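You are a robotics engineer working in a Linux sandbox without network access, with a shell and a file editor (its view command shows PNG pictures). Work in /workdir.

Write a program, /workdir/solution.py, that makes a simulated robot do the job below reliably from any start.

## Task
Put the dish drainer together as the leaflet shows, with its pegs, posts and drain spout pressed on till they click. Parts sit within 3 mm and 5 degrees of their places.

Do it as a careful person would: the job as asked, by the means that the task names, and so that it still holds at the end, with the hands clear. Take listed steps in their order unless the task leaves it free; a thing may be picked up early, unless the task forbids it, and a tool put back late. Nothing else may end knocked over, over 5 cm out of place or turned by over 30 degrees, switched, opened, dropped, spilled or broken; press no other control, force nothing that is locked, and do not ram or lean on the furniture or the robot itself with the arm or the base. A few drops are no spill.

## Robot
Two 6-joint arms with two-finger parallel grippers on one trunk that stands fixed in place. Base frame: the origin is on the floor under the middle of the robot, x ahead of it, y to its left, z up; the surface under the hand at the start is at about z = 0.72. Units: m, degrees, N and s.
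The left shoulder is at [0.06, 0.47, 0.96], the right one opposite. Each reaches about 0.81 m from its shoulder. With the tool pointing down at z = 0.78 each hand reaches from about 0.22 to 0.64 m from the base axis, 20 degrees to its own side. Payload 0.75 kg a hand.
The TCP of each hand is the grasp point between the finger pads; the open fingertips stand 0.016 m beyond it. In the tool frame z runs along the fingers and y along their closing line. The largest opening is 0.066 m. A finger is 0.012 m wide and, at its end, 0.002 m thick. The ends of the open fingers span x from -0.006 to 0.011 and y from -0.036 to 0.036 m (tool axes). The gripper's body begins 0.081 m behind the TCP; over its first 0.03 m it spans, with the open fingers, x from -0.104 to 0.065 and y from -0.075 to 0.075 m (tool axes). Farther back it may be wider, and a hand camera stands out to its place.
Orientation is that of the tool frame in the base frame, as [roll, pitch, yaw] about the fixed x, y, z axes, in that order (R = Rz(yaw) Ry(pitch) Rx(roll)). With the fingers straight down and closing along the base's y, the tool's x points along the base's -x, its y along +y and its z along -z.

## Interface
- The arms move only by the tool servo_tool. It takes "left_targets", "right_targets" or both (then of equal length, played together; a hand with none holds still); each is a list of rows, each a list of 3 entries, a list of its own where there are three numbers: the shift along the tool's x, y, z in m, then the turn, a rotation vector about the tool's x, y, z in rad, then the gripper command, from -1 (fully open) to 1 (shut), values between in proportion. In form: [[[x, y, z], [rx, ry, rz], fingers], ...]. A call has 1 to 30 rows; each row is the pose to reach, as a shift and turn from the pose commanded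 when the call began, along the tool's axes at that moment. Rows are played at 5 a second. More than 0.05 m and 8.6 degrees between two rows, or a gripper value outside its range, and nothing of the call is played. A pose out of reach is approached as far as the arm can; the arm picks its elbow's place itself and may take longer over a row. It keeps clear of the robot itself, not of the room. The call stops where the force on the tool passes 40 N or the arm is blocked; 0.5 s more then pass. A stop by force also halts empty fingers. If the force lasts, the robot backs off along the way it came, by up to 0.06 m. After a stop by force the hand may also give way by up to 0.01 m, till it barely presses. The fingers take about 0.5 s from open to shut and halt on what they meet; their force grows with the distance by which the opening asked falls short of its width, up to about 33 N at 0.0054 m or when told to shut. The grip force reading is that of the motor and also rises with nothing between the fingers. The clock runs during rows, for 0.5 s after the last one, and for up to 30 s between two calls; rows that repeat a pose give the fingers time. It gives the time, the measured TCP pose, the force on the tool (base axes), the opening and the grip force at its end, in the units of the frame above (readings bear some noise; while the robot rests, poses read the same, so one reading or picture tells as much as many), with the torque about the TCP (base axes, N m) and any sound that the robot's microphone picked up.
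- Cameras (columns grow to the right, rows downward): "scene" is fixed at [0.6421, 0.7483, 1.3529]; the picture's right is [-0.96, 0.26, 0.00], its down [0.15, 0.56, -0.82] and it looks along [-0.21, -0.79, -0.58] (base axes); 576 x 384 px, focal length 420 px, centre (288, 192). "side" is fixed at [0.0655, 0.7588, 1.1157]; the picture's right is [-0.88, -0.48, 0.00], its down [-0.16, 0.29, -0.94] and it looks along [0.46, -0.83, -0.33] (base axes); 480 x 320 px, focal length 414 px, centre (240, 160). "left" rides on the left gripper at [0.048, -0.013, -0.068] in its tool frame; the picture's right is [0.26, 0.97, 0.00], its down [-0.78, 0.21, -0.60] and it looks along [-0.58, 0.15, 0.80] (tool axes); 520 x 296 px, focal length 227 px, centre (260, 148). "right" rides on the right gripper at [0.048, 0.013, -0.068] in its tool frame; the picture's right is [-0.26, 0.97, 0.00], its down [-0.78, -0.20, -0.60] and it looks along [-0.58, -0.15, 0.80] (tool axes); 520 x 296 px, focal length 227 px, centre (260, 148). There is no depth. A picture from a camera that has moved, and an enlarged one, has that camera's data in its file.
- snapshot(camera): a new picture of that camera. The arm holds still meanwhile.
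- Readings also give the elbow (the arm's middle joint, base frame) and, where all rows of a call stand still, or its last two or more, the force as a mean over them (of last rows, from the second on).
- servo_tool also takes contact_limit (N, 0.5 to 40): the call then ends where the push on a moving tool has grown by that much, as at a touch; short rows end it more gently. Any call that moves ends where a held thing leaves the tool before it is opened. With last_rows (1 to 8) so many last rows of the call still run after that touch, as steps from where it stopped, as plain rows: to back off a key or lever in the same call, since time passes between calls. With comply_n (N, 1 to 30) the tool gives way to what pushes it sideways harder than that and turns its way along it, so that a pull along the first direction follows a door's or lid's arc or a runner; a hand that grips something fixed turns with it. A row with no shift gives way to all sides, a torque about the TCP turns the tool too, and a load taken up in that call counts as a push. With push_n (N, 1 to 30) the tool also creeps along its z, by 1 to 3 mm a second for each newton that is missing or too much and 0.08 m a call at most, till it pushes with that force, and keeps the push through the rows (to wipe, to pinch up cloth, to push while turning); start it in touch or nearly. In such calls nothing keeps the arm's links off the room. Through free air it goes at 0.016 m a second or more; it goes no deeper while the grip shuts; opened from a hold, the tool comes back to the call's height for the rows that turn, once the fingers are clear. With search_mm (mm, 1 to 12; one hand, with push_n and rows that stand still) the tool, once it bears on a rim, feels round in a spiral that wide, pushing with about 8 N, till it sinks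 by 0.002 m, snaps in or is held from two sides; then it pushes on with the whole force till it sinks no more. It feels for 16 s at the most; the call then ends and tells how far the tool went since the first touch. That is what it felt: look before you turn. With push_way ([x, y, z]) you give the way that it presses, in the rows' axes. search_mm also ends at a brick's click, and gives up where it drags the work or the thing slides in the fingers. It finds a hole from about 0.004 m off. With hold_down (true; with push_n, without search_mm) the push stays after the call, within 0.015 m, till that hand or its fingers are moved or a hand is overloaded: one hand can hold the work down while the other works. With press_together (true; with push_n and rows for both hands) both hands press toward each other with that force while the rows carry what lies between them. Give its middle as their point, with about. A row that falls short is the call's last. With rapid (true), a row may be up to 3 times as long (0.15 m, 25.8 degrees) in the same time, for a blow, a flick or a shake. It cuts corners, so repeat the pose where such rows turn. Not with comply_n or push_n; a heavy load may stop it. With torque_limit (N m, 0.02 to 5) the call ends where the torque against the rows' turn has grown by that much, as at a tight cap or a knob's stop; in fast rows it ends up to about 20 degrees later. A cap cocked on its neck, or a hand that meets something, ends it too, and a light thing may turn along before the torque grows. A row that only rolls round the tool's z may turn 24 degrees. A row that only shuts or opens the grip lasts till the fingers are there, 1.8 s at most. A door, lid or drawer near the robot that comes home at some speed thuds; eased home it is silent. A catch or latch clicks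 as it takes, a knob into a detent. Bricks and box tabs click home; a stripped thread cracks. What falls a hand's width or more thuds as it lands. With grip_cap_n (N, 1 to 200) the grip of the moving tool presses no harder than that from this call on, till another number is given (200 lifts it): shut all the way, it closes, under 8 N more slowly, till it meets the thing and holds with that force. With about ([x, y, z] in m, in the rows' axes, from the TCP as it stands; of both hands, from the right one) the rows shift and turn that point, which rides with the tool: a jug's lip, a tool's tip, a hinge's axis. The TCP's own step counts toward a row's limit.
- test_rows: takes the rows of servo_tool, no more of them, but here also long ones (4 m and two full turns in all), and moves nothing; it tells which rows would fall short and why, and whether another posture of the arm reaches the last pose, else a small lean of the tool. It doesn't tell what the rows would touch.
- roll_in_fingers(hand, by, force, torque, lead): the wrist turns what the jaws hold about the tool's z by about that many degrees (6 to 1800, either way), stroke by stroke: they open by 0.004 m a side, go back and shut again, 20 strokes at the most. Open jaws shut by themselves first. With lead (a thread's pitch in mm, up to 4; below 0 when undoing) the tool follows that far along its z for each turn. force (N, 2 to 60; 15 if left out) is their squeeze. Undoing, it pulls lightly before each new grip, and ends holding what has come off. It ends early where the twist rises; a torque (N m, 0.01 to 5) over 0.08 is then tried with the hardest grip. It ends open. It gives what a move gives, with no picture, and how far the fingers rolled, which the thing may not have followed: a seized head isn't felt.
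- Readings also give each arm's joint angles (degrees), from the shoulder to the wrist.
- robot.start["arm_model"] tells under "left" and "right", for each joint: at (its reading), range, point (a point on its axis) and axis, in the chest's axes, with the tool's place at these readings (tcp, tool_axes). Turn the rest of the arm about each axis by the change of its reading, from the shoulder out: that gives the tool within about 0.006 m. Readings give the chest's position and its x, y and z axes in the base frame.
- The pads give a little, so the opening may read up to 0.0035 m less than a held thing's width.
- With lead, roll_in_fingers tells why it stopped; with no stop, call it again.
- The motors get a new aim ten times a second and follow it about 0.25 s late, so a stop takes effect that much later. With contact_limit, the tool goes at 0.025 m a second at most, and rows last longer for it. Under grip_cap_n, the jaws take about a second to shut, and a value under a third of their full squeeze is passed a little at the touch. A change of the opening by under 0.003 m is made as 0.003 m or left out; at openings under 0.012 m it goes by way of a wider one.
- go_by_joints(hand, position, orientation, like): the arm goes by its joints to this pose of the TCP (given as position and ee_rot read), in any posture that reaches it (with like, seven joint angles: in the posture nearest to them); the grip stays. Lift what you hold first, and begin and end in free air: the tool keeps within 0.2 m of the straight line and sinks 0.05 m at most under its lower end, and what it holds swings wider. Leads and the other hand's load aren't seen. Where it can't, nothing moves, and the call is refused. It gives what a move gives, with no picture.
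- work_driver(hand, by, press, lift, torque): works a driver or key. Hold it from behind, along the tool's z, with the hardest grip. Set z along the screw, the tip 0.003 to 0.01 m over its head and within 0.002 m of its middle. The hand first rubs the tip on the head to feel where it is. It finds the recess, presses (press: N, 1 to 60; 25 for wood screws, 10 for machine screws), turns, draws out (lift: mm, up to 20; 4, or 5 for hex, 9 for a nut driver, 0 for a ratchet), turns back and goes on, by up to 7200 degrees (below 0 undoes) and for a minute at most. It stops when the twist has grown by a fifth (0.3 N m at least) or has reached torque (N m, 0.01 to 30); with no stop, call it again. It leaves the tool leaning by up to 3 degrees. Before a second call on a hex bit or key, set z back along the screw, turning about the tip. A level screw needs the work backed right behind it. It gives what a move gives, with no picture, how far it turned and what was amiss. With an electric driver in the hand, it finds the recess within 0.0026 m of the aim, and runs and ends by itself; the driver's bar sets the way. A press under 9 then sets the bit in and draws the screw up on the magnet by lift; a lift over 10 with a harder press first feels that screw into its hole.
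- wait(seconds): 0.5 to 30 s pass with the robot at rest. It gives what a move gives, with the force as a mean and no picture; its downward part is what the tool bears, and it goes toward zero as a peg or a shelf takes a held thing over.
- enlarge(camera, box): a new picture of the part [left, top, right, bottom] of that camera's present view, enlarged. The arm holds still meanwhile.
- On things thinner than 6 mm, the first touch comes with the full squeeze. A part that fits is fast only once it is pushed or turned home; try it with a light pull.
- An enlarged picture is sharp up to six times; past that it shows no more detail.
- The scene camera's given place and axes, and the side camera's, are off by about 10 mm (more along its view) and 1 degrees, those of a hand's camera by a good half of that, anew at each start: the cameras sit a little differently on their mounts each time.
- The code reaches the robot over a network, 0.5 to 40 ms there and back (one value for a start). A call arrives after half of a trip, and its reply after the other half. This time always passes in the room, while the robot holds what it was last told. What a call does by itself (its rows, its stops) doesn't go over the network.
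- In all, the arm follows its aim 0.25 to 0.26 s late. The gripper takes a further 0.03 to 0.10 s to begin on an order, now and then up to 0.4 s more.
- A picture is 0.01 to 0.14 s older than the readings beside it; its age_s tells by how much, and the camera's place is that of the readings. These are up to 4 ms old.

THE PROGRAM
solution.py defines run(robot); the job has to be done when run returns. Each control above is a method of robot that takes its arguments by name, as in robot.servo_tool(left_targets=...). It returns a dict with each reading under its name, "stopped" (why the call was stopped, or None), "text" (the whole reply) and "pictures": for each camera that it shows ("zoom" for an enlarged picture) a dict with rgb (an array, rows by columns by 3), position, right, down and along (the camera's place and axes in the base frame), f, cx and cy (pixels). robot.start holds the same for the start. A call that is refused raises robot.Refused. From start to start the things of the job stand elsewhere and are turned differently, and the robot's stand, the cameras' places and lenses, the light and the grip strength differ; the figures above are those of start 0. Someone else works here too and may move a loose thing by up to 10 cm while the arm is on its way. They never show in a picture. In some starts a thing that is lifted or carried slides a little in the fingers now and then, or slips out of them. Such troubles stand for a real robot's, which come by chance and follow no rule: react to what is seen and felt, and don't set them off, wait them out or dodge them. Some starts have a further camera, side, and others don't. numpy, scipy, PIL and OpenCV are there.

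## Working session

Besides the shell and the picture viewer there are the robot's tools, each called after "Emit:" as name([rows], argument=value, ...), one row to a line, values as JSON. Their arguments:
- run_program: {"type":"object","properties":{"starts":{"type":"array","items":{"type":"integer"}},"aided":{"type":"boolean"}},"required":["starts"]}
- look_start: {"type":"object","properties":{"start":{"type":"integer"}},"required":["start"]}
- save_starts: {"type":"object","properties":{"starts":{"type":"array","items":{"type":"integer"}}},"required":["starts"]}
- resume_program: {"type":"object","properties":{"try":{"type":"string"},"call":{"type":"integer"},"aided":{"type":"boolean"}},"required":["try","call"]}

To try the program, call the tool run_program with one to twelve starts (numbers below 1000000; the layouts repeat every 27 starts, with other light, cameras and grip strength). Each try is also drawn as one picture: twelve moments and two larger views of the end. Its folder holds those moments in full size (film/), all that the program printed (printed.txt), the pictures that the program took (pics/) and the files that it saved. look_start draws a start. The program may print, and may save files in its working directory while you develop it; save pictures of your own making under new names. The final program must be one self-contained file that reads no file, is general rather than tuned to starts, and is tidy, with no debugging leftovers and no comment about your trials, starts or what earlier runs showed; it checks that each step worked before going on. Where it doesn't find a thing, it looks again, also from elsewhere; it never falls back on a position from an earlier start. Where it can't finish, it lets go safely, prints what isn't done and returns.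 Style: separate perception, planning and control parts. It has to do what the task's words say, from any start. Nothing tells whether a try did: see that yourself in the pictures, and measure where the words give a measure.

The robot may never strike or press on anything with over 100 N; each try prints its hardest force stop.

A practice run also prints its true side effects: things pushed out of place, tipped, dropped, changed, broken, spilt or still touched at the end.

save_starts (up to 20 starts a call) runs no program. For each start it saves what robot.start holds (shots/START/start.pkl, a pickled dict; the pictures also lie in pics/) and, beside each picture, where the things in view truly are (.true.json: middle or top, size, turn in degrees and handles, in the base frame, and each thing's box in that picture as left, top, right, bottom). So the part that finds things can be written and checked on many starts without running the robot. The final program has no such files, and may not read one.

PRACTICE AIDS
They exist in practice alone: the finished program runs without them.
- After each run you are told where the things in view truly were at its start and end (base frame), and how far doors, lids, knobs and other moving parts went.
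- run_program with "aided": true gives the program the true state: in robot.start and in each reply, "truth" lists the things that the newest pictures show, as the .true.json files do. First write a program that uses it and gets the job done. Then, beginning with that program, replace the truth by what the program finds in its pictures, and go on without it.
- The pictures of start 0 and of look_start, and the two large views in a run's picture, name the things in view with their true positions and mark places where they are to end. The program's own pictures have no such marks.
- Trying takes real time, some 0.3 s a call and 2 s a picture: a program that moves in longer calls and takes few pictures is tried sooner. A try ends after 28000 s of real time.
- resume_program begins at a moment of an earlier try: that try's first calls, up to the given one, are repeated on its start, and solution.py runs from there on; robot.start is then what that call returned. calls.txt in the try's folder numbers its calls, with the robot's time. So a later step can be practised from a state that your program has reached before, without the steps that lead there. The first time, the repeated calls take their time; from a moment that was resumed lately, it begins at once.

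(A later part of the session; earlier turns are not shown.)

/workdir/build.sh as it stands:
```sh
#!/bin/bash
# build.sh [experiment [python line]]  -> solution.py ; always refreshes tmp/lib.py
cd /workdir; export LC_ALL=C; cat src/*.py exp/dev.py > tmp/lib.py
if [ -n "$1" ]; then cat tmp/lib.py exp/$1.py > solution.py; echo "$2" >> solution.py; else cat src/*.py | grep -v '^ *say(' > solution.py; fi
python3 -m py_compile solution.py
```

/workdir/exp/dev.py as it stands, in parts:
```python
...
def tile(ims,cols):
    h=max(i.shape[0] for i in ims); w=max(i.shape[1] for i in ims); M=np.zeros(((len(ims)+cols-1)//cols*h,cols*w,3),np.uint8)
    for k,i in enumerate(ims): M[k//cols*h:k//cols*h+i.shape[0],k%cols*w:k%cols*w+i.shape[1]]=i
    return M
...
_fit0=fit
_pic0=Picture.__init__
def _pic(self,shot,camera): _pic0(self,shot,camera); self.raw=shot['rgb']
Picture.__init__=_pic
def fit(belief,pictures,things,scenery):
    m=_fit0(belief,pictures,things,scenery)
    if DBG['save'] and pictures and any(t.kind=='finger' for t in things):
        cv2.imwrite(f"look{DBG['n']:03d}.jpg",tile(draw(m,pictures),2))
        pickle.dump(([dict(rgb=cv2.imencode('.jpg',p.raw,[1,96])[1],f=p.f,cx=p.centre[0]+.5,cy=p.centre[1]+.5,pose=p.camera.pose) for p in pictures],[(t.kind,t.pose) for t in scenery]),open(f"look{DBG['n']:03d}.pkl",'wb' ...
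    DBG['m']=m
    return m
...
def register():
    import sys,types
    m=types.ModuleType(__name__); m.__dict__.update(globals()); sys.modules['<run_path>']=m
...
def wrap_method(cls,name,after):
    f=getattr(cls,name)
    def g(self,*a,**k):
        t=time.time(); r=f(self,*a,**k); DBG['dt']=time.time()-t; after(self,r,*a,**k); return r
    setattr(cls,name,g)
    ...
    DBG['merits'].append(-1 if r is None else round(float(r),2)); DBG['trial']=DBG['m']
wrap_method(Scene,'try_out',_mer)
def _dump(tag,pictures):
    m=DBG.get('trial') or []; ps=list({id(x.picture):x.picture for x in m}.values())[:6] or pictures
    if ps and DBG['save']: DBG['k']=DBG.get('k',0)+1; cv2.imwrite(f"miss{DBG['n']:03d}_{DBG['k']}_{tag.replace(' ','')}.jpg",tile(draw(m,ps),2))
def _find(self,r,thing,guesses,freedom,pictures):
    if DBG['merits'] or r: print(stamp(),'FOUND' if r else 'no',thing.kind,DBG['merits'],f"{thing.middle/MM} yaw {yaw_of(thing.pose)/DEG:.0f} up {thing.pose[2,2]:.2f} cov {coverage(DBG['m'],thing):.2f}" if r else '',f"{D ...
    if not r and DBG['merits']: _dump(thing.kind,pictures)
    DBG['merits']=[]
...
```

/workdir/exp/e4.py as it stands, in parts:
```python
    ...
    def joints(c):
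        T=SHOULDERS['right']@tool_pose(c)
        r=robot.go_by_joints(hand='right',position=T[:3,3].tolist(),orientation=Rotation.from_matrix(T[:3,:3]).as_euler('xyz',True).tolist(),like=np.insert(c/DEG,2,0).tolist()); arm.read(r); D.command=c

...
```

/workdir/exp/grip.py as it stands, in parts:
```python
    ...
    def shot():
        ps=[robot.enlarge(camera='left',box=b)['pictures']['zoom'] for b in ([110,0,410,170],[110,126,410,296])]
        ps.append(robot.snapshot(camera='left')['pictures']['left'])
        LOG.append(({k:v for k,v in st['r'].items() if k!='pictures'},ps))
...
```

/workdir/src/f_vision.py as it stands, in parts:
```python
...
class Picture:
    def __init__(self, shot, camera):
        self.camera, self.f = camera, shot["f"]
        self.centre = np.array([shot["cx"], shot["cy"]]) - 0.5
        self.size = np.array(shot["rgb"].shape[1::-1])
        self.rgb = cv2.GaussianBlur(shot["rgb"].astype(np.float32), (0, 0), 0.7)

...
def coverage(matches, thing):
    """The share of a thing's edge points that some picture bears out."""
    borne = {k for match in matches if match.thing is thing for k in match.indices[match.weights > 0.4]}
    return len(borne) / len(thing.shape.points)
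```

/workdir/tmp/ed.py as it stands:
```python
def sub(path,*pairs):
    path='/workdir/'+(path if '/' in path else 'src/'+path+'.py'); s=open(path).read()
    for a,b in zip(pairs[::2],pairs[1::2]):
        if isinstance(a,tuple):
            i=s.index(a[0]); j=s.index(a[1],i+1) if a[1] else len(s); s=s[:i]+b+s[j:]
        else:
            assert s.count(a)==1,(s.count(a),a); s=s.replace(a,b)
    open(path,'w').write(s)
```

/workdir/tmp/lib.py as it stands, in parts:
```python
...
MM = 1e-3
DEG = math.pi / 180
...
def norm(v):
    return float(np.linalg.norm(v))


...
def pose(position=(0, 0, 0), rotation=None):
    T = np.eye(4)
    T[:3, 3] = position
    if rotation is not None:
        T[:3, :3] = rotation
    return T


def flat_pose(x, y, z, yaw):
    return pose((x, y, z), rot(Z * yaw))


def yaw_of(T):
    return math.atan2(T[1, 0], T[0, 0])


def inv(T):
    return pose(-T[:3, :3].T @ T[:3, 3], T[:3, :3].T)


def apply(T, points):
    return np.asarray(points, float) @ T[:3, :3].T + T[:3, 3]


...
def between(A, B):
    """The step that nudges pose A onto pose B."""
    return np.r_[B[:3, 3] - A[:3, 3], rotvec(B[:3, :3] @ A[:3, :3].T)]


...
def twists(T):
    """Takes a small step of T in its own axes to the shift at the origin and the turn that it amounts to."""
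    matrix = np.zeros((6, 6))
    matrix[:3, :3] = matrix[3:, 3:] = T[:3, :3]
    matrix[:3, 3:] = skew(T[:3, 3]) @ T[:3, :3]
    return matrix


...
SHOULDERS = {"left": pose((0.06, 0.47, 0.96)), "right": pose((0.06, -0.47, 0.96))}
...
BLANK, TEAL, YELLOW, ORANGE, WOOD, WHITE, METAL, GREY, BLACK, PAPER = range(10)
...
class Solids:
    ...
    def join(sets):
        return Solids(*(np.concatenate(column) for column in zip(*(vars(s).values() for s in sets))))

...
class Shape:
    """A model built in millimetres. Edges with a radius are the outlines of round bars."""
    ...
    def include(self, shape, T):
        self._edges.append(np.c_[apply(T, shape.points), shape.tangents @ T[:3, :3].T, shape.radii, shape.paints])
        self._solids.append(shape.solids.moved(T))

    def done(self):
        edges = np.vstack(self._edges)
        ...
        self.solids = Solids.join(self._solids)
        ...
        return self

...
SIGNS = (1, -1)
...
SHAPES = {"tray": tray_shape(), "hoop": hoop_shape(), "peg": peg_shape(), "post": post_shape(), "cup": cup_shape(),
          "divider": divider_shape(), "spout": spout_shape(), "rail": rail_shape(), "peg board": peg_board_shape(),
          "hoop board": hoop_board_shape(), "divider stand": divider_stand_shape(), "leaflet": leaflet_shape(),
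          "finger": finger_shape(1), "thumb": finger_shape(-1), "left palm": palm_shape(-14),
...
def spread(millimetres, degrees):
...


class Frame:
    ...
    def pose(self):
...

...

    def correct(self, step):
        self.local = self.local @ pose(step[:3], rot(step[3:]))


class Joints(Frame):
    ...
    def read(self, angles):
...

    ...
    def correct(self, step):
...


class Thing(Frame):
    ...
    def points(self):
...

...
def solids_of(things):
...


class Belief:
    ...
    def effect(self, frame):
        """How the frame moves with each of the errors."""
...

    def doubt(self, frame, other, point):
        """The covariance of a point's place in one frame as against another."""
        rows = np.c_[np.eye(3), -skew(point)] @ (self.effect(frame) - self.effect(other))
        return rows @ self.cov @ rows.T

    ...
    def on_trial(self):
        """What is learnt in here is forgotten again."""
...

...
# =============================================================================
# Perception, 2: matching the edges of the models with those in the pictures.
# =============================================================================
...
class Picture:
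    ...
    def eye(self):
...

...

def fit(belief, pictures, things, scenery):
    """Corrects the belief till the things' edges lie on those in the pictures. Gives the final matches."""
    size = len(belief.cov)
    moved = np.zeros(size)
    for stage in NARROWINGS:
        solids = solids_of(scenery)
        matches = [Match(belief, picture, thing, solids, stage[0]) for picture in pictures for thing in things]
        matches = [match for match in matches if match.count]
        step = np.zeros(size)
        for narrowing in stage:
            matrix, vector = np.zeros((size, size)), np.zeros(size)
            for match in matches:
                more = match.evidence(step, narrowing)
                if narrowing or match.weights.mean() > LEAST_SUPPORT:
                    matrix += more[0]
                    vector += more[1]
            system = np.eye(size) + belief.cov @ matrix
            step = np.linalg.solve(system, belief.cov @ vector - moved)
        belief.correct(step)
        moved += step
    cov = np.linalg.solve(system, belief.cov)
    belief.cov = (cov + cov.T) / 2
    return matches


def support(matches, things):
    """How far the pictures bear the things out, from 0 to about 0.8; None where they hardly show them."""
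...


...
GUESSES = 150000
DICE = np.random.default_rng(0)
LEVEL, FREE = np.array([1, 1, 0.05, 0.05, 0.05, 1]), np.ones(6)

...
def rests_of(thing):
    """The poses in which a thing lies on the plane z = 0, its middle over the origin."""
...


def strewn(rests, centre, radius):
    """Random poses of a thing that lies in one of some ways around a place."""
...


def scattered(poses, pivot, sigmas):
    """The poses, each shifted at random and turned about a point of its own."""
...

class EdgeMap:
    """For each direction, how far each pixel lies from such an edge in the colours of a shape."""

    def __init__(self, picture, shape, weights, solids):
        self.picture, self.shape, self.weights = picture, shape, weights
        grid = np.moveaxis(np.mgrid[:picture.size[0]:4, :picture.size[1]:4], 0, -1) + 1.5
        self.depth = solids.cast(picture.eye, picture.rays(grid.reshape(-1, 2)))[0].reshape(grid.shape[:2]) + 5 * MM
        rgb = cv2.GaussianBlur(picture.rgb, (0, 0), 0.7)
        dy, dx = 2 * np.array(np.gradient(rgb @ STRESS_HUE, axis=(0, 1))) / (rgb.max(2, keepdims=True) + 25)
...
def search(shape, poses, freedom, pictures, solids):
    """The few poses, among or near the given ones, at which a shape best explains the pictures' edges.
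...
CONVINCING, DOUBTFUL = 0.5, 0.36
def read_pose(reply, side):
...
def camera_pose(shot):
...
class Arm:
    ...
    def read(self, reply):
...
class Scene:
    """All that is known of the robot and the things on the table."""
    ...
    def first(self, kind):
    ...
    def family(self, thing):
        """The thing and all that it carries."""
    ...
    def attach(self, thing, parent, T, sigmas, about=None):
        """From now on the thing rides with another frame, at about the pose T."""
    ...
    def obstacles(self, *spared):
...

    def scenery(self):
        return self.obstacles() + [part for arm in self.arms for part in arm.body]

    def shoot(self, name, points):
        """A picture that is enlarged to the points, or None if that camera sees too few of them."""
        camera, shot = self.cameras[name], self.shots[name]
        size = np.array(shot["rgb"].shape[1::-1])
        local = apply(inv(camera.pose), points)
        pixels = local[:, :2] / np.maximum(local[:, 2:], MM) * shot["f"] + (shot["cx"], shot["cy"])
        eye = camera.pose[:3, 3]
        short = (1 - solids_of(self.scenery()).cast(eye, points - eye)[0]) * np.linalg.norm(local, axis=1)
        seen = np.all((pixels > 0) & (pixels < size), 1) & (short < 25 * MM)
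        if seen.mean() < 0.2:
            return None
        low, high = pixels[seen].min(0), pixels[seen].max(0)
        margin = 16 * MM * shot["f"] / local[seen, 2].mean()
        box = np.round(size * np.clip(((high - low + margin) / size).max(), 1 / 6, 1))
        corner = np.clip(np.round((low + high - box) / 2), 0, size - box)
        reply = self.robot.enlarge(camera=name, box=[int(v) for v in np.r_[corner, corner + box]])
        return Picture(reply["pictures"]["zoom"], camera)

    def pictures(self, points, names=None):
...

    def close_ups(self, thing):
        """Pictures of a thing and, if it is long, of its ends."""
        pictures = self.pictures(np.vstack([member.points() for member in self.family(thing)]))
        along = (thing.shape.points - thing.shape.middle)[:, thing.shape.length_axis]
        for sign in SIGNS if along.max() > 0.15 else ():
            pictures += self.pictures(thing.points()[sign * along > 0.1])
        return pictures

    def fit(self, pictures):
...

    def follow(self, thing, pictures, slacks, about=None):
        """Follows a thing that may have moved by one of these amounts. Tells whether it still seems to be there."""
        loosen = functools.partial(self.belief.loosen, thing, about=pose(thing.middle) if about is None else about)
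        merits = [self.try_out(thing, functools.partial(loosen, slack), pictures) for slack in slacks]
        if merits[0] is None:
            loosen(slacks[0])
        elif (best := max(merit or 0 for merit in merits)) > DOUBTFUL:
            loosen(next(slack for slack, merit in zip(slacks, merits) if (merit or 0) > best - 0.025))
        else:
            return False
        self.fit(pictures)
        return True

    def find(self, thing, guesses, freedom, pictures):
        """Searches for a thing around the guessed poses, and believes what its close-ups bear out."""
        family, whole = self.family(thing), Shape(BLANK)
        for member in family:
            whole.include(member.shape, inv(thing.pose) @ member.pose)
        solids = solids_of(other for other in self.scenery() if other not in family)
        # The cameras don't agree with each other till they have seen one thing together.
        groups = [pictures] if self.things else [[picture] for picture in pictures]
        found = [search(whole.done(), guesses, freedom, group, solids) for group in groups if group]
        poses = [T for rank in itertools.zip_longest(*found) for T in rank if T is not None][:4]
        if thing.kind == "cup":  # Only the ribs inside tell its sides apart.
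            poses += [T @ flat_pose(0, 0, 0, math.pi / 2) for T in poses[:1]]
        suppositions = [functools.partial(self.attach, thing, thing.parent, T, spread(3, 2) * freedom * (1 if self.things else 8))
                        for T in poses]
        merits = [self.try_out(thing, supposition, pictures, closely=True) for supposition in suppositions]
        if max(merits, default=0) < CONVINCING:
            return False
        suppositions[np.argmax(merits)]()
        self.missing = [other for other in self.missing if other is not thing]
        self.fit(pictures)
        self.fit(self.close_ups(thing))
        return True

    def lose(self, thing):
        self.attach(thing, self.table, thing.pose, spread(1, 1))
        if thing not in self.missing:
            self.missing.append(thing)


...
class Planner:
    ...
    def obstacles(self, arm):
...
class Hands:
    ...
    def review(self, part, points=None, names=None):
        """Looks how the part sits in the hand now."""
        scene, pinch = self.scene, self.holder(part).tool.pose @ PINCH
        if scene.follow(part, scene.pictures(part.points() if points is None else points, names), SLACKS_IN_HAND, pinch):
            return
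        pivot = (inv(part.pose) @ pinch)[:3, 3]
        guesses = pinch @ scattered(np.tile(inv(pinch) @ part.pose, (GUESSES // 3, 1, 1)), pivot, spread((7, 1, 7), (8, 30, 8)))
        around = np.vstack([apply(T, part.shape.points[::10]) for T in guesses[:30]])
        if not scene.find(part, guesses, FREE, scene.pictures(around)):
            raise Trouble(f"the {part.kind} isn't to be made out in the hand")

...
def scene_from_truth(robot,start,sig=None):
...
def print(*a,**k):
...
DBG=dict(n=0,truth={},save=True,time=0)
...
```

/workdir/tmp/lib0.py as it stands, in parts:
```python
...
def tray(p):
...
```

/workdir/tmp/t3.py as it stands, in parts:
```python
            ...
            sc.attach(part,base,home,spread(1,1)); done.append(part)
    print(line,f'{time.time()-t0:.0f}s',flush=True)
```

```bash
cd /workdir && cat runs/022_start8/log.txt && cd tmp && cat > off.py <<'E'
"""Offline stand-in that serves enlarged pictures from recorded mosaics."""
from lib import *
import lib,sys,glob
DBG['save']=False
class Rec:
    Refused=RuntimeError
    def __init__(s,st):
        s.start,s.out=pickle.load(open(glob.glob(f'/workdir/runs/*_start{st}/rec.pkl')[0],'rb')); s.k=0; s.cache={}; s.n=0
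    def jump(s,sc,k):
        s.k=k; s.cache={}
        for a in sc.arms: a.read(s.out[k][0])
    def enlarge(s,camera,box):
        m=s.out[s.k][1][camera]; z=m['z']; p=dict(m['full']); H,W=p['rgb'].shape[:2]; s.n+=1
        if camera not in s.cache: s.cache[camera]=cv2.imdecode(m['big'],1)
        g=W/(box[2]-box[0])
        if g>1.02:
            big=s.cache[camera]; sg=0.6*math.sqrt(max((z/g)**2-1,0))
            if sg>0.2: big=cv2.GaussianBlur(big,(0,0),sg)
            M=np.array([[z/g,0,box[0]*z+0.5*z/g-0.5],[0,z/g,box[1]*z+0.5*z/g-0.5]])
            im=cv2.warpAffine(big,M,(W,H),flags=cv2.INTER_CUBIC|cv2.WARP_INVERSE_MAP,borderMode=cv2.BORDER_REPLICATE)
            p.update(rgb=(im+np.random.normal(0,1.5,im.shape)).clip(0,255).astype(np.uint8),f=p['f']*g,cx=(p['cx']-box[0])*g,cy=(p['cy']-box[1])*g)
        return {'pictures':{'zoom':p}}
def report(sc,START):
    for a in sc.arms:
        d=between(SHOULDERS[a.side],a.base.local); m0=inv(read_pose(START,a.side))@camera_pose(START['pictures'][a.side]); c=between(pose(),inv(m0)@a.camera.local)
        print('  ',a.side,'base',np.round(d[:3]/MM),np.round(d[3:]/DEG,1),'dq',np.round(a.joints.offsets/DEG,1),'cam',np.round(c[:3]/MM),np.round(c[3:]/DEG,1))
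    for n in ('scene','side'):
        if n in sc.cameras:
            c=between(pose(),inv(camera_pose(START['pictures'][n]))@sc.cameras[n].local); print('  ',n,np.round(c[:3]/MM),np.round(c[3:]/DEG,1))
def per_cam(sc,m,things):
    return ' '.join(f"{n[:2]}{(support([x for x in m if x.picture.camera is c],things) or 0):.2f}".replace('0.','.') for n,c in sc.cameras.items())
STARTS=[8,33,50,28,41,46,32,53,45,30]
E
cat > k2.py <<'E'
from off import *
# reference calibration: truth-initialised, repeated passes
for st in eval(sys.argv[1]):
    r=Rec(st); sc=scene_from_truth(r,st); r.jump(sc,0); tray=sc.first('tray'); t0=time.time()
    for it in range(4):
        cov=sc.belief.cov.copy()
        m=sc.fit(sc.pictures(np.vstack([t.points() for t in sc.things])) if it<1 else sc.close_ups(tray))
        if it<3: sc.belief.cov=sc.belief.cov+cov*0.1
    line=per_cam(sc,m,[tray])
    for k,kind in ((0,'peg board'),(1,'hoop board'),(1,'tray'),(2,'peg board'),(2,'tray')):
        r.jump(sc,k); m=sc.fit(sc.close_ups(sc.first(kind))); line+=' | '+per_cam(sc,m,sc.family(sc.first(kind)))
    print(st,line,f'{time.time()-t0:.0f}s'); report(sc,r.start)
    sc.robot=None; pickle.dump(sc,open(f'ref{st}.pkl','wb'))
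E
(python3 k2.py "STARTS[:5]" > o1 & python3 k2.py "STARTS[5:]" > o2; wait; cat o1 o2)
```

```text
122.52876687049866
8 le.79 ri.68 sc.72 si.66 | le.77 ri.00 sc.77 si.70 | le.72 ri.66 sc.71 si.76 | le.61 ri.75 sc.71 si.67 | le.75 ri.79 sc.78 si.69 | le.76 ri.70 sc.72 si.67 18s
   left base [-1. -1.  0.] [-0.1  0.1 -0. ] dq [-0.   0.1 -0.1  0.4 -0.1  1.3] cam [-1.  3. -2.] [-0.1 -0.1 -0.1]
   right base [-1. -1. -2.] [ 0.2  0.5 -0.1] dq [-0.2 -0.4 -0.5  1.  -0.1  1.1] cam [3. 0. 7.] [ 0.1 -0.6  1. ]
   scene [  0.  -5. -16.] [-0.5 -0.1  0. ]
   side [ 1. -0.  1.] [-0.5 -0.6 -0.2]
33 le.70 ri.73 sc.72 si.77 | le.00 ri.81 sc.00 si.74 | le.68 ri.78 sc.77 si.70 | le.54 ri.71 sc.72 si.77 | le.83 ri.81 sc.75 si.75 | le.78 ri.00 sc.73 si.78 15s
   left base [-2. -0.  0.] [-0.1  0.1  0.2] dq [ 0.3 -0.1 -0.  -1.3 -0.8  3.7] cam [-5.  4.  5.] [-1.  -0.3 -0.5]
   right base [-1.  2. -2.] [-0.4  0.3  0.4] dq [ 0.5 -0.2 -0.7 -2.9  0.3 -4.3] cam [ 4.  1. -3.] [-0.  -0.   0.1]
   scene [-15.   0.  -7.] [ 0.5 -0.6  0.1]
   side [ 3. -2. -1.] [-0.  -0.1 -0.3]
50 le.74 ri.73 sc.53 si.69 | le.81 ri.84 sc.81 si.69 | le.72 ri.78 sc.75 si.80 | le.68 ri.75 sc.72 si.68 | le.81 ri.83 sc.78 si.71 | le.00 ri.00 sc.36 si.68 17s
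   left base [ 2. -1. -0.] [-0.   0.2 -0. ] dq [-0.   0.4 -0.6  0.5  1.6 -0.2] cam [ 0.  2. -3.] [-0.1 -0.5 -0.2]
   right base [ 4. -1. -1.] [ 0.3  0.2 -0.1] dq [-0.2  0.2 -0.5  0.7  1.8 -3.7] cam [-3.  1. -4.] [ 0.   0.1 -0.1]
   scene [-11.  -8.  -1.] [ 0.2 -0.1  1.6]
   side [ 4.  1. -2.] [-0.5 -0.4 -0.4]
28 le.68 ri.69 sc.71 si.73 | le.82 ri.79 sc.81 si.71 | le.71 ri.73 sc.81 si.70 | le.79 ri.74 sc.70 si.72 | le.81 ri.77 sc.82 si.71 | le.49 ri.00 sc.65 si.74 14s
   left base [-4.  0.  0.] [-0.1  0.   0.3] dq [ 0.4  0.  -0.2 -2.1 -1.2 -1.1] cam [2. 2. 9.] [-0.5  0.3 -0.4]
   right base [ 6. -1.  0.] [ 0.   0.4 -0.1] dq [-0.1 -0.2 -0.3  0.5  2.2  2.5] cam [ 5.  4. -6.] [-0.2 -0.4  0.3]
   scene [-9. -6. 17.] [-0.1  0.5  0.2]
   side [ 3.  1. -3.] [-0.7  0.4  0.4]
41 le.73 ri.72 sc.65 si.70 | le.78 ri.00 sc.77 si.72 | le.71 ri.77 sc.76 si.75 | le.71 ri.78 sc.69 si.70 | le.76 ri.81 sc.81 si.71 | le.73 ri.70 sc.56 si.70 17s
   left base [-1.  1.  2.] [-0.2 -0.3  0.4] dq [ 0.5  0.4  0.4 -2.4 -0.7 -1.4] cam [ 8.  6. -1.] [ 0.1  0.2 -0.2]
   right base [-8. -1. -3.] [ 0.1  0.  -0.3] dq [-0.4 -0.2 -0.1  2.  -2.6 -0.6] cam [4. 0. 1.] [-0.1  0.  -0.3]
   scene [-5. -1.  7.] [-0.2 -0.2 -0.5]
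   side [-3. -0. -2.] [ 0.  -0.6 -0.2]
46 le.78 ri.71 sc.72 si.76 | le.78 ri.00 sc.78 si.77 | le.72 ri.76 sc.78 si.68 | le.61 ri.70 sc.71 si.76 | le.78 ri.82 sc.81 si.76 | le.76 ri.77 sc.53 si.76 15s
   left base [6. 3. 0.] [-0.   0.5  0.3] dq [ 0.5 -0.3  0.  -2.5  1.9  0.7] cam [3. 1. 2.] [-0.2 -0.3  0.5]
   right base [-2. -3.  0.] [ 0.2 -0.2 -0.4] dq [-0.5  0.4 -0.1  3.1 -0.8  4.1] cam [-0. -4.  2.] [-0.1  0.1  0.1]
   scene [ 1. -8. 18.] [-1.  -0.5 -0.6]
   side [-4.  2. -1.] [-0.5 -0.2 -0.2]
32 le.73 ri.77 sc.68 si.71 | le.79 ri.80 sc.69 si.78 | le.69 ri.72 sc.00 si.74 | le.70 ri.77 sc.57 si.72 | le.81 ri.83 sc.54 si.77 | le.73 ri.00 sc.69 si.72 17s
   left base [-6. -1. -1.] [-0.1 -0.1 -0.1] dq [-0.1  0.1 -0.3  0.8 -1.2  3.6] cam [ 2. -4. -3.] [ 0.2  0.2 -0.5]
   right base [ 0. -2.  1.] [ 0.1 -0.3 -0.3] dq [-0.4  0.2  0.2  2.5 -0.8  4.2] cam [-0. -1. -7.] [-0.3  0.2 -0.4]
   scene [ 13.  -2. -18.] [ 0.2 -0.7 -0.4]
   side [-1.  3. -0.] [-0.3  0.2 -0.2]
53 le.74 ri.73 sc.52 si.63 | le.00 ri.78 sc.63 si.70 | le.76 ri.74 sc.70 si.76 | le.00 ri.67 sc.69 si.63 | le.80 ri.82 sc.79 si.73 | le.72 ri.77 sc.76 si.64 19s
   left base [ 0. -1. -0.] [-0.1 -0.2 -0. ] dq [-0.1 -0.   0.2  0.2 -0.4  2.4] cam [-5.  1.  2.] [ 0.3  0.  -0.1]
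   right base [ 0. -0.  1.] [ 0.1  0.3 -0.1] dq [-0.1 -0.2 -0.   0.4  0.2  1.6] cam [3. 1. 3.] [ 0.2 -0.   0.4]
   scene [ 7. -2. 22.] [-0.6  0.7 -0. ]
   side [  6.  -2. -10.] [ 0.4  0.1 -0.2]
45 le.78 ri.72 sc.72 si.71 | le.83 ri.80 sc.75 si.74 | le.76 ri.79 sc.79 si.75 | le.82 ri.72 sc.72 si.72 | le.80 ri.85 sc.39 si.75 | le.76 ri.00 sc.69 si.71 15s
   left base [ 5. -5.  1.] [ 0.3  0.6 -0.6] dq [-0.8 -0.4 -0.2  4.7  1.5  0.7] cam [-5. -7. -1.] [-0.1 -0.   0.2]
   right base [ 5. -1. -1.] [ 0.1  0.1 -0.2] dq [-0.4  0.  -0.2  2.   1.4 -0.4] cam [-4.  2.  3.] [-0.  -0.4  0.6]
   scene [12. -3. 16.] [ 0.2 -0.   0.6]
   side [-1. -4.  6.] [ 0.3 -0.2  0.2]
30 le.78 ri.72 sc.60 si.73 | le.77 ri.00 sc.74 si.76 | le.68 ri.73 sc.76 si.75 | le.65 ri.80 sc.67 si.73 | le.75 ri.83 sc.72 si.76 | le.76 ri.56 sc.68 si.72 17s
   left base [-1. -4. -1.] [ 0.2 -0.  -0.3] dq [-0.5  0.1 -0.2  3.1  0.1  2.2] cam [7. 3. 0.] [ 0.4  0.1 -0. ]
   right base [ 1. -2. -1.] [-0.  -0.  -0.2] dq [-0.3 -0.2  0.2  1.8  0.1  2.1] cam [ 0. -0.  1.] [-0.2  0.3  0.1]
   scene [-7. -2. -8.] [ 0.6 -0.3 -0.2]
   side [ 4. -9. -1.] [-0.3 -0.5  0.1]
```

```bash
cd /workdir/tmp && python3 - <<'E'
from ed import sub
sub('f_vision',
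'''def fit(belief, pictures, things, scenery):
    """Corrects the belief till the things' edges lie on those in the pictures. Gives the final matches."""''',
'''def fit(belief, pictures, things, scenery, trust=1.0):
    """Corrects the belief till the things' edges lie on those in the pictures. Gives the final matches.
    With little trust, the belief stays open to better pictures."""''',
'''            system = np.eye(size) + belief.cov @ matrix
            step = np.linalg.solve(system, belief.cov @ vector - moved)''',
'''            step = np.linalg.solve(np.eye(size) + belief.cov @ matrix, belief.cov @ vector - moved)''',
'cov = np.linalg.solve(system, belief.cov)','cov = np.linalg.solve(np.eye(size) + trust * belief.cov @ matrix, belief.cov)')
sub('exp/dev.py','def fit(belief,pictures,things,scenery):\n    m=_fit0(belief,pictures,things,scenery)','def fit(belief,pictures,things,scenery,*a,**k):\n    m=_fit0(belief,pictures,things,scenery,*a,**k)')
E
cd .. && ./build.sh main && cd tmp && cat > k3.py <<'E'
from off import *
register()
for st in eval(sys.argv[1]):
  ref=pickle.load(open(f'ref{st}.pkl','rb'))
  for rep in range(2):
    r=Rec(st); sc=Scene(r); r.jump(sc,0); r.jump(ref,0); tray=sc.first('tray'); t0=time.time()
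    if rep: sc.belief.correct(np.random.default_rng(st+rep).multivariate_normal(np.zeros(len(sc.belief.cov)),sc.belief.cov)*0.7)
    centre=np.r_[0.47,0,sc.table.pose[2,3]]
    patch = centre + np.mgrid[-1:1:7j, -1:1:7j, 0:1:2j].reshape(3, -1).T * (.2, .2, 0.04) + Z * 0.02
    pics=sc.pictures(centre + 1.3 * (patch - centre)); sc.fit(pics)
    G=strewn(rests_of(tray),centre,.2); line=''
    for p in pics:
        C=search(tray.shape,G,LEVEL,[p],solids_of(sc.scenery()))
        if not C: line+=' | none'; continue
        with sc.belief.on_trial():
            sc.attach(tray,sc.table,C[0],spread((25,25,.1),(.03,.03,5))); S=sc.scenery()+[tray]
            for trust in (1e-4,1e-3): fit(sc.belief,pics,[tray],S,trust)
            cu=sc.close_ups(tray)
            fit(sc.belief,cu,[tray],S,1e-2); m=fit(sc.belief,cu,[tray],S)
            e=[norm(between(inv(tray.pose)@sc.cameras[n].pose,inv(ref.first('tray').pose)@ref.cameras[n].pose)[:3])/MM for n in sc.cameras]
            line+=' | '+f"{support(m,[tray]) or 0:.2f} "+str(np.round(e).astype(int))
    print(st,rep,line,f'{time.time()-t0:.0f}s',flush=True)
E
(python3 k3.py "STARTS[:5]" > o1 & python3 k3.py "STARTS[5:]" > o2; wait; cat o1 o2)
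```

```text
8 0  | 0.70 [2 1 1 1] | 0.70 [2 1 1 1] | 0.70 [2 1 1 1] | none 14s
8 1  | 0.70 [2 1 1 1] | 0.70 [2 1 1 1] | 0.70 [2 1 1 1] | 0.44 [ 224  444 1459 1681] 16s
33 0  | 0.64 [ 0 66  1  0] | 0.64 [ 1 63  1  0] | 0.64 [ 0 66  0  0] | 0.64 [ 0 65  1  0] 15s
33 1  | 0.71 [1 1 1 0] | 0.71 [1 1 1 0] | 0.71 [1 1 1 0] | 0.71 [1 1 1 0] 15s
50 0  | 0.67 [1 1 4 1] | 0.67 [1 0 4 1] | none | none 12s
50 1  | none | 0.67 [1 0 4 1] | none | 0.67 [1 0 4 1] 12s
28 0  | 0.70 [2 0 1 1] | 0.70 [2 1 1 1] | 0.70 [2 1 1 1] | 0.70 [2 1 1 1] 15s
28 1  | none | 0.70 [1 1 1 1] | 0.70 [1 1 1 1] | 0.70 [1 1 1 1] 13s
41 0  | 0.69 [1 0 1 1] | 0.69 [1 0 1 1] | 0.69 [1 0 1 1] | none 14s
41 1  | 0.69 [1 0 1 1] | 0.69 [1 0 1 1] | 0.69 [1 0 1 0] | 0.69 [1 0 1 1] 14s
46 0  | 0.74 [0 0 1 0] | 0.74 [0 0 1 0] | none | none 12s
46 1  | 0.67 [ 1  1  2 30] | 0.67 [ 1  1  2 30] | none | 0.67 [ 1  1  1 30] 15s
32 0  | 0.66 [ 1 38  8  1] | 0.66 [ 1 39  8  1] | 0.65 [ 1 49  3  1] | 0.65 [ 1 39  9  1] 16s
32 1  | 0.65 [ 1 42  8  1] | 0.64 [ 1 51  2  1] | 0.65 [ 1 46  5  1] | none 14s
53 0  | 0.65 [1 0 2 2] | 0.65 [1 0 2 2] | none | 0.65 [1 0 2 2] 13s
53 1  | 0.52 [ 4 62  2  2] | none | none | 0.47 [ 4 61  7  2] 9s
45 0  | 0.73 [1 0 1 1] | 0.73 [1 0 1 1] | 0.73 [1 0 1 1] | 0.73 [1 0 1 1] 15s
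45 1  | 0.72 [3 0 2 1] | 0.72 [3 0 2 1] | 0.72 [3 0 2 1] | 0.72 [3 0 2 1] 17s
30 0  | 0.72 [1 1 3 1] | 0.72 [2 1 1 1] | 0.72 [2 1 3 1] | 0.72 [1 1 3 1] 16s
30 1  | none | 0.72 [2 1 1 1] | none | 0.71 [2 1 1 0] 12s
```

```bash
cd /workdir/tmp && grep -n "trust" ../src/f_vision.py | head -3 && grep -n "\.doubt(" ../src/*.py; python3 - <<'E'
from ed import sub
sub('e_belief',
('    def doubt(self','    def correct(self, step):\n        for frame'),
'''    def doubt(self, frame, other):
        """How far a frame's origin may be off, judged from another frame."""
        rows = self.effect_within(frame, other)[:3]
        return math.sqrt(np.trace(rows @ self.cov @ rows.T))

    def observe(self, frame, other, T, sigmas):
        """Learns that a frame, judged from another, has about the pose T."""
        rows = self.effect_within(frame, other)
        gain = self.cov @ rows.T @ np.linalg.inv(rows @ self.cov @ rows.T + np.diag(sigmas ** 2))
        self.correct(gain @ between(pose(), inv(frame.pose) @ T))
        self.cov = self.cov - gain @ rows @ self.cov

    def saved(self):
        return self.cov.copy(), [dict(vars(frame)) for frame in self.frames]

    def restore(self, saved):
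        self.cov = saved[0].copy()
        for frame, state in zip(self.frames, saved[1]):
            vars(frame).update(state)

    @contextlib.contextmanager
    def on_trial(self):
        """What is learnt in here is forgotten again."""
        saved = self.saved()
        yield
        self.restore(saved)

''',
'    def doubt(self','''    def effect_within(self, frame, other):
        return twists(inv(frame.pose)) @ (self.effect(frame) - self.effect(other))

    def doubt(self''')
sub('f_vision','''    def __init__(self, shot, camera):
        self.camera, self.f = camera, shot["f"]''','''    def __init__(self, shot, name, camera):
        self.name, self.camera, self.f = name, camera, shot["f"]''')
sub('exp/dev.py',"def _pic(self,shot,camera): _pic0(self,shot,camera)","def _pic(self,shot,*a): _pic0(self,shot,*a)")
sub('fa_find','np.array([1, 1, 0.05, 0.05, 0.05, 1])','np.array([1, 1, 0.005, 0.01, 0.01, 1])')
sub('g_scene','Picture(reply["pictures"]["zoom"], camera)','Picture(reply["pictures"]["zoom"], name, camera)',
('    def close_ups','    def follow'),
'''    def close_ups(self, thing, names=None):
        """Pictures of a thing and, if it is long, of its ends."""
        pictures = self.pictures(np.vstack([member.points() for member in self.family(thing)]), names)
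        along = (thing.shape.points - thing.shape.middle)[:, thing.shape.length_axis]
        for sign in SIGNS if along.max() > 0.15 else ():
            pictures += self.pictures(thing.points()[sign * along > 0.1], names)
        return pictures

    def fit(self, pictures, trust=1.0):
        fingers = [finger for arm in self.arms for finger in arm.fingers]
        return fit(self.belief, pictures, self.things + fingers, self.scenery(), trust)

    def fit_alone(self, thing, pictures, trust=1.0):
        family = self.family(thing)
        return fit(self.belief, pictures, family, self.scenery(*family) + family, trust)

    def try_out(self, thing, supposition, pictures):
        """How well the pictures would show the thing, if the belief were changed by a supposition."""
        with self.belief.on_trial():
            supposition()
            return support(self.fit_alone(thing, pictures), self.family(thing))

    def examine(self, thing, pictures):
        """Fits a thing to some pictures and then to their cameras' close-ups. Tells how well those bear it out."""
        if (support(self.fit_alone(thing, pictures, 0.001), self.family(thing)) or 1) < DOUBTFUL:
            return 0
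        close_ups = self.close_ups(thing, [picture.name for picture in pictures])
        self.fit_alone(thing, close_ups, 0.01)
        matches = self.fit_alone(thing, close_ups, 0.2)
        return (support(matches, self.family(thing)) or 0) * min(coverage(matches, thing) / 0.4, 1)

''',
('    def find(self','    def lose'),
'''    def find(self, thing, guesses, freedom, pictures, anew=True):
        """Searches for a thing around the guessed poses, and believes what its close-ups bear out best."""
        family, whole = self.family(thing), Shape(BLANK)
        for member in family:
            whole.include(member.shape, inv(thing.pose) @ member.pose)
        poses = search(whole.done(), guesses, freedom, pictures, solids_of(self.scenery(*family))) if pictures else []
        if thing.kind == "cup":  # Only the ribs inside tell its sides apart.
            poses += [T @ flat_pose(0, 0, 0, math.pi / 2) for T in poses[:1]]
        outcomes = [(CONVINCING, None)]
        for T in poses:
            with self.belief.on_trial():
                if anew:
                    self.attach(thing, thing.parent, T, spread(30, 10) * freedom)
                self.belief.observe(thing, pictures[0].camera, T, spread(4, 2))
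                outcomes.append((self.examine(thing, pictures), self.belief.saved()))
        best = max(outcomes, key=lambda outcome: outcome[0])[1]
        if best:
            self.belief.restore(best)
            self.missing = [other for other in self.missing if other is not thing]
        return bool(best)

    def align(self, name, thing):
        """Searches one camera's picture for a known thing, which tells how that camera truly stands."""
        guesses = scattered(np.tile(thing.pose, (GUESSES // 3, 1, 1)), thing.shape.middle, spread(22, 3))
        return self.find(thing, guesses, FREE, self.pictures(swarm(thing, guesses), [name]), anew=False)

''',
'''    def scenery(self):
        return self.obstacles() +''','''    def scenery(self, *spared):
        return self.obstacles(*spared) +''')
sub('fa_find','class EdgeMap:','''def swarm(thing, poses):
    """Points that show where a thing would be in any of many poses."""
    return np.vstack([apply(T, thing.shape.points[k::30]) for k, T in enumerate(poses[:30])])


class EdgeMap:''')
sub('n_skill','''        around = np.vstack([apply(T, part.shape.points[::10]) for T in guesses[:30]])
        if not scene.find(part, guesses, FREE, scene.pictures(around)):''','''        if not scene.find(part, guesses, FREE, scene.pictures(swarm(part, guesses))):''')
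sub('exp/dev.py',"wrap_method(Scene,'try_out',_mer)","""wrap_method(Scene,'try_out',_mer)
def per_cam(m,things):
    return ' '.join(f"{n[:2]}{s:.2f}".replace('0.','.') for n in ('left','right','scene','side') for s in [support([x for x in m if x.picture.name==n],things)] if s is not None)
def _exa(self,r,thing,pictures):
    DBG['merits'].append(f"{r:.2f}"+(f"({per_cam(DBG['m'],self.family(thing))} c{coverage(DBG['m'],thing):.2f})" if r>0.3 else '')); DBG['trial']=DBG['m']
wrap_method(Scene,'examine',_exa)""",
"def _find(self,r,thing,guesses,freedom,pictures):","def _find(self,r,thing,guesses,freedom,pictures,**k):",
"""thing.kind,DBG['merits'],f"{thing.middle/MM} yaw {yaw_of(thing.pose)/DEG:.0f} up {thing.pose[2,2]:.2f} cov {coverage(DBG['m'],thing):.2f}" if r else ''""",
"""thing.kind,*DBG['merits'],f"{np.round(thing.middle/MM).astype(int)} yaw {yaw_of(thing.pose)/DEG:.0f} up {thing.pose[2,2]:.2f}" if r and not k else ''""")
sub('tmp/off.py',('def per_cam','STARTS'),'')
E
cd .. && ./build.sh main && cd tmp && cat > k3.py <<'E'
from off import *
register(); lib.print=lambda *a,**k:None
import builtins
for st in eval(sys.argv[1]):
  ref=pickle.load(open(f'ref{st}.pkl','rb'))
  for rep in range(2):
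    r=Rec(st); sc=Scene(r); r.jump(sc,0); r.jump(ref,0); tray=sc.first('tray'); t0=time.time()
    if rep: sc.belief.correct(np.random.default_rng(st+rep).multivariate_normal(np.zeros(len(sc.belief.cov)),sc.belief.cov)*0.7)
    centre=np.r_[0.47,0,sc.table.pose[2,3]]
    patch = centre + np.mgrid[-1:1:7j, -1:1:7j, 0:1:2j].reshape(3, -1).T * (.2, .2, 0.04) + Z * 0.02
    pics=sc.pictures(centre + 1.3 * (patch - centre)); sc.fit(pics,0.01)
    G=strewn(rests_of(tray),centre,.2); line=''
    for p in pics:
        if sc.find(tray,G,LEVEL,[p]): line+=p.name; break
    for n,c in sc.cameras.items():
        d=sc.belief.doubt(tray,c)
        if d>3*MM: line+=f" {n[:2]} {d/MM:.0f} "+(f"{support(DBG['m'],[tray]) or 0:.2f}" if sc.align(n,tray) else 'FAIL')
    e=[norm(between(inv(tray.pose)@sc.cameras[n].pose,inv(ref.first('tray').pose)@ref.cameras[n].pose)[:3])/MM for n in sc.cameras]
    line+=' '+str(np.round(e).astype(int))+' gauge '+str(np.round((tray.pose-ref.first('tray').pose)[:3,3]/MM).astype(int))
    for k in (1,2):
        r.jump(sc,k); line+=' '+str([round(sc.belief.doubt(tray,a.camera)/MM) for a in sc.arms])
    builtins.print(st,rep,line,f'{time.time()-t0:.0f}s',flush=True)
E
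(python3 k3.py "STARTS[:5]" > o1 & python3 k3.py "STARTS[5:]" > o2; wait; cat o1 o2)
```

```text
127:def fit(belief, pictures, things, scenery, trust=1.0):
129:    With little trust, the belief stays open to better pictures."""
147:    cov = np.linalg.solve(np.eye(size) + trust * belief.cov @ matrix, belief.cov)
8 0 left ri 35 0.69 sc 24 0.72 si 39 0.62 [0 1 0 1] gauge [ 0 -1 -4] [6, 10] [6, 11] 11s
8 1 left ri 35 0.70 sc 25 0.72 si 38 0.37 [0 1 0 1] gauge [ 3 -8 -4] [6, 10] [6, 11] 12s
33 0 left ri 26 0.74 sc 23 0.48 si 40 0.73 [1 1 1 0] gauge [ 3 -4 -4] [6, 10] [9, 11] 11s
33 1 left ri 37 0.74 sc 25 0.68 si 40 0.73 [0 1 1 0] gauge [-3  0 -6] [6, 10] [9, 11] 11s
50 0 left ri 29 0.73 sc 41 FAIL si 41 0.68 [ 1  1 21  1] gauge [-3  2 -3] [7, 8] [11, 9] 9s
50 1 left ri 29 0.73 sc 41 FAIL si 40 0.68 [ 1  1 21  1] gauge [-1  6 -1] [7, 8] [11, 9] 8s
28 0 left ri 29 0.69 sc 20 0.71 si 41 0.72 [1 1 1 1] gauge [ 0 -2 -6] [6, 7] [10, 7] 9s
28 1 right le 36 0.68 sc 23 0.71 si 41 0.72 [1 1 1 0] gauge [ 4 -3 -5] [7, 7] [11, 7] 10s
41 0 left ri 35 0.72 sc 24 0.66 si 40 0.68 [1 1 1 0] gauge [ 4 -1 -4] [6, 10] [7, 11] 10s
41 1 right le 33 0.72 sc 21 0.65 si 39 0.67 [1 0 0 1] gauge [ 4 -3 -7] [6, 10] [7, 11] 10s
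46 0 left ri 26 0.70 sc 19 0.73 si 25 0.74 [0 1 1 0] gauge [-3 -3 -5] [6, 13] [7, 11] 11s
46 1 right le 29 0.78 sc 19 0.73 si 27 0.74 [1 0 1 0] gauge [-3 -5 -4] [6, 13] [7, 11] 12s
32 0 left ri 35 0.77 sc 27 0.69 si 27 0.69 [1 4 1 1] gauge [-1  2 -6] [6, 7] [5, 7] 11s
32 1 left ri 35 0.76 sc 26 0.68 si 40 0.70 [1 4 1 1] gauge [-2  3 -6] [6, 7] [5, 7] 10s
53 0 left ri 27 0.73 sc 41 FAIL si 24 0.59 [ 1  0 26  3] gauge [ 1  0 -5] [6, 10] [9, 10] 9s
53 1 left ri 27 0.73 sc 41 FAIL si 27 0.59 [ 1  0 40  2] gauge [-2 -9 -6] [6, 10] [10, 10] 10s
45 0 left ri 30 0.72 sc 16 0.72 si 39 0.68 [1 0 1 1] gauge [-5  7 -5] [5, 12] [6, 10] 9s
45 1 right le 32 0.77 sc 18 0.72 si 40 0.68 [1 1 1 1] gauge [-6 12 -6] [5, 12] [6, 10] 10s
30 0 left ri 26 0.72 sc 41 FAIL si 39 0.71 [1 1 4 1] gauge [ 0  4 -5] [6, 10] [8, 12] 8s
30 1 right le 29 0.79 sc 41 FAIL si 39 0.71 [ 1  1 18  1] gauge [  3   1 -11] [6, 10] [8, 12] 11s
```

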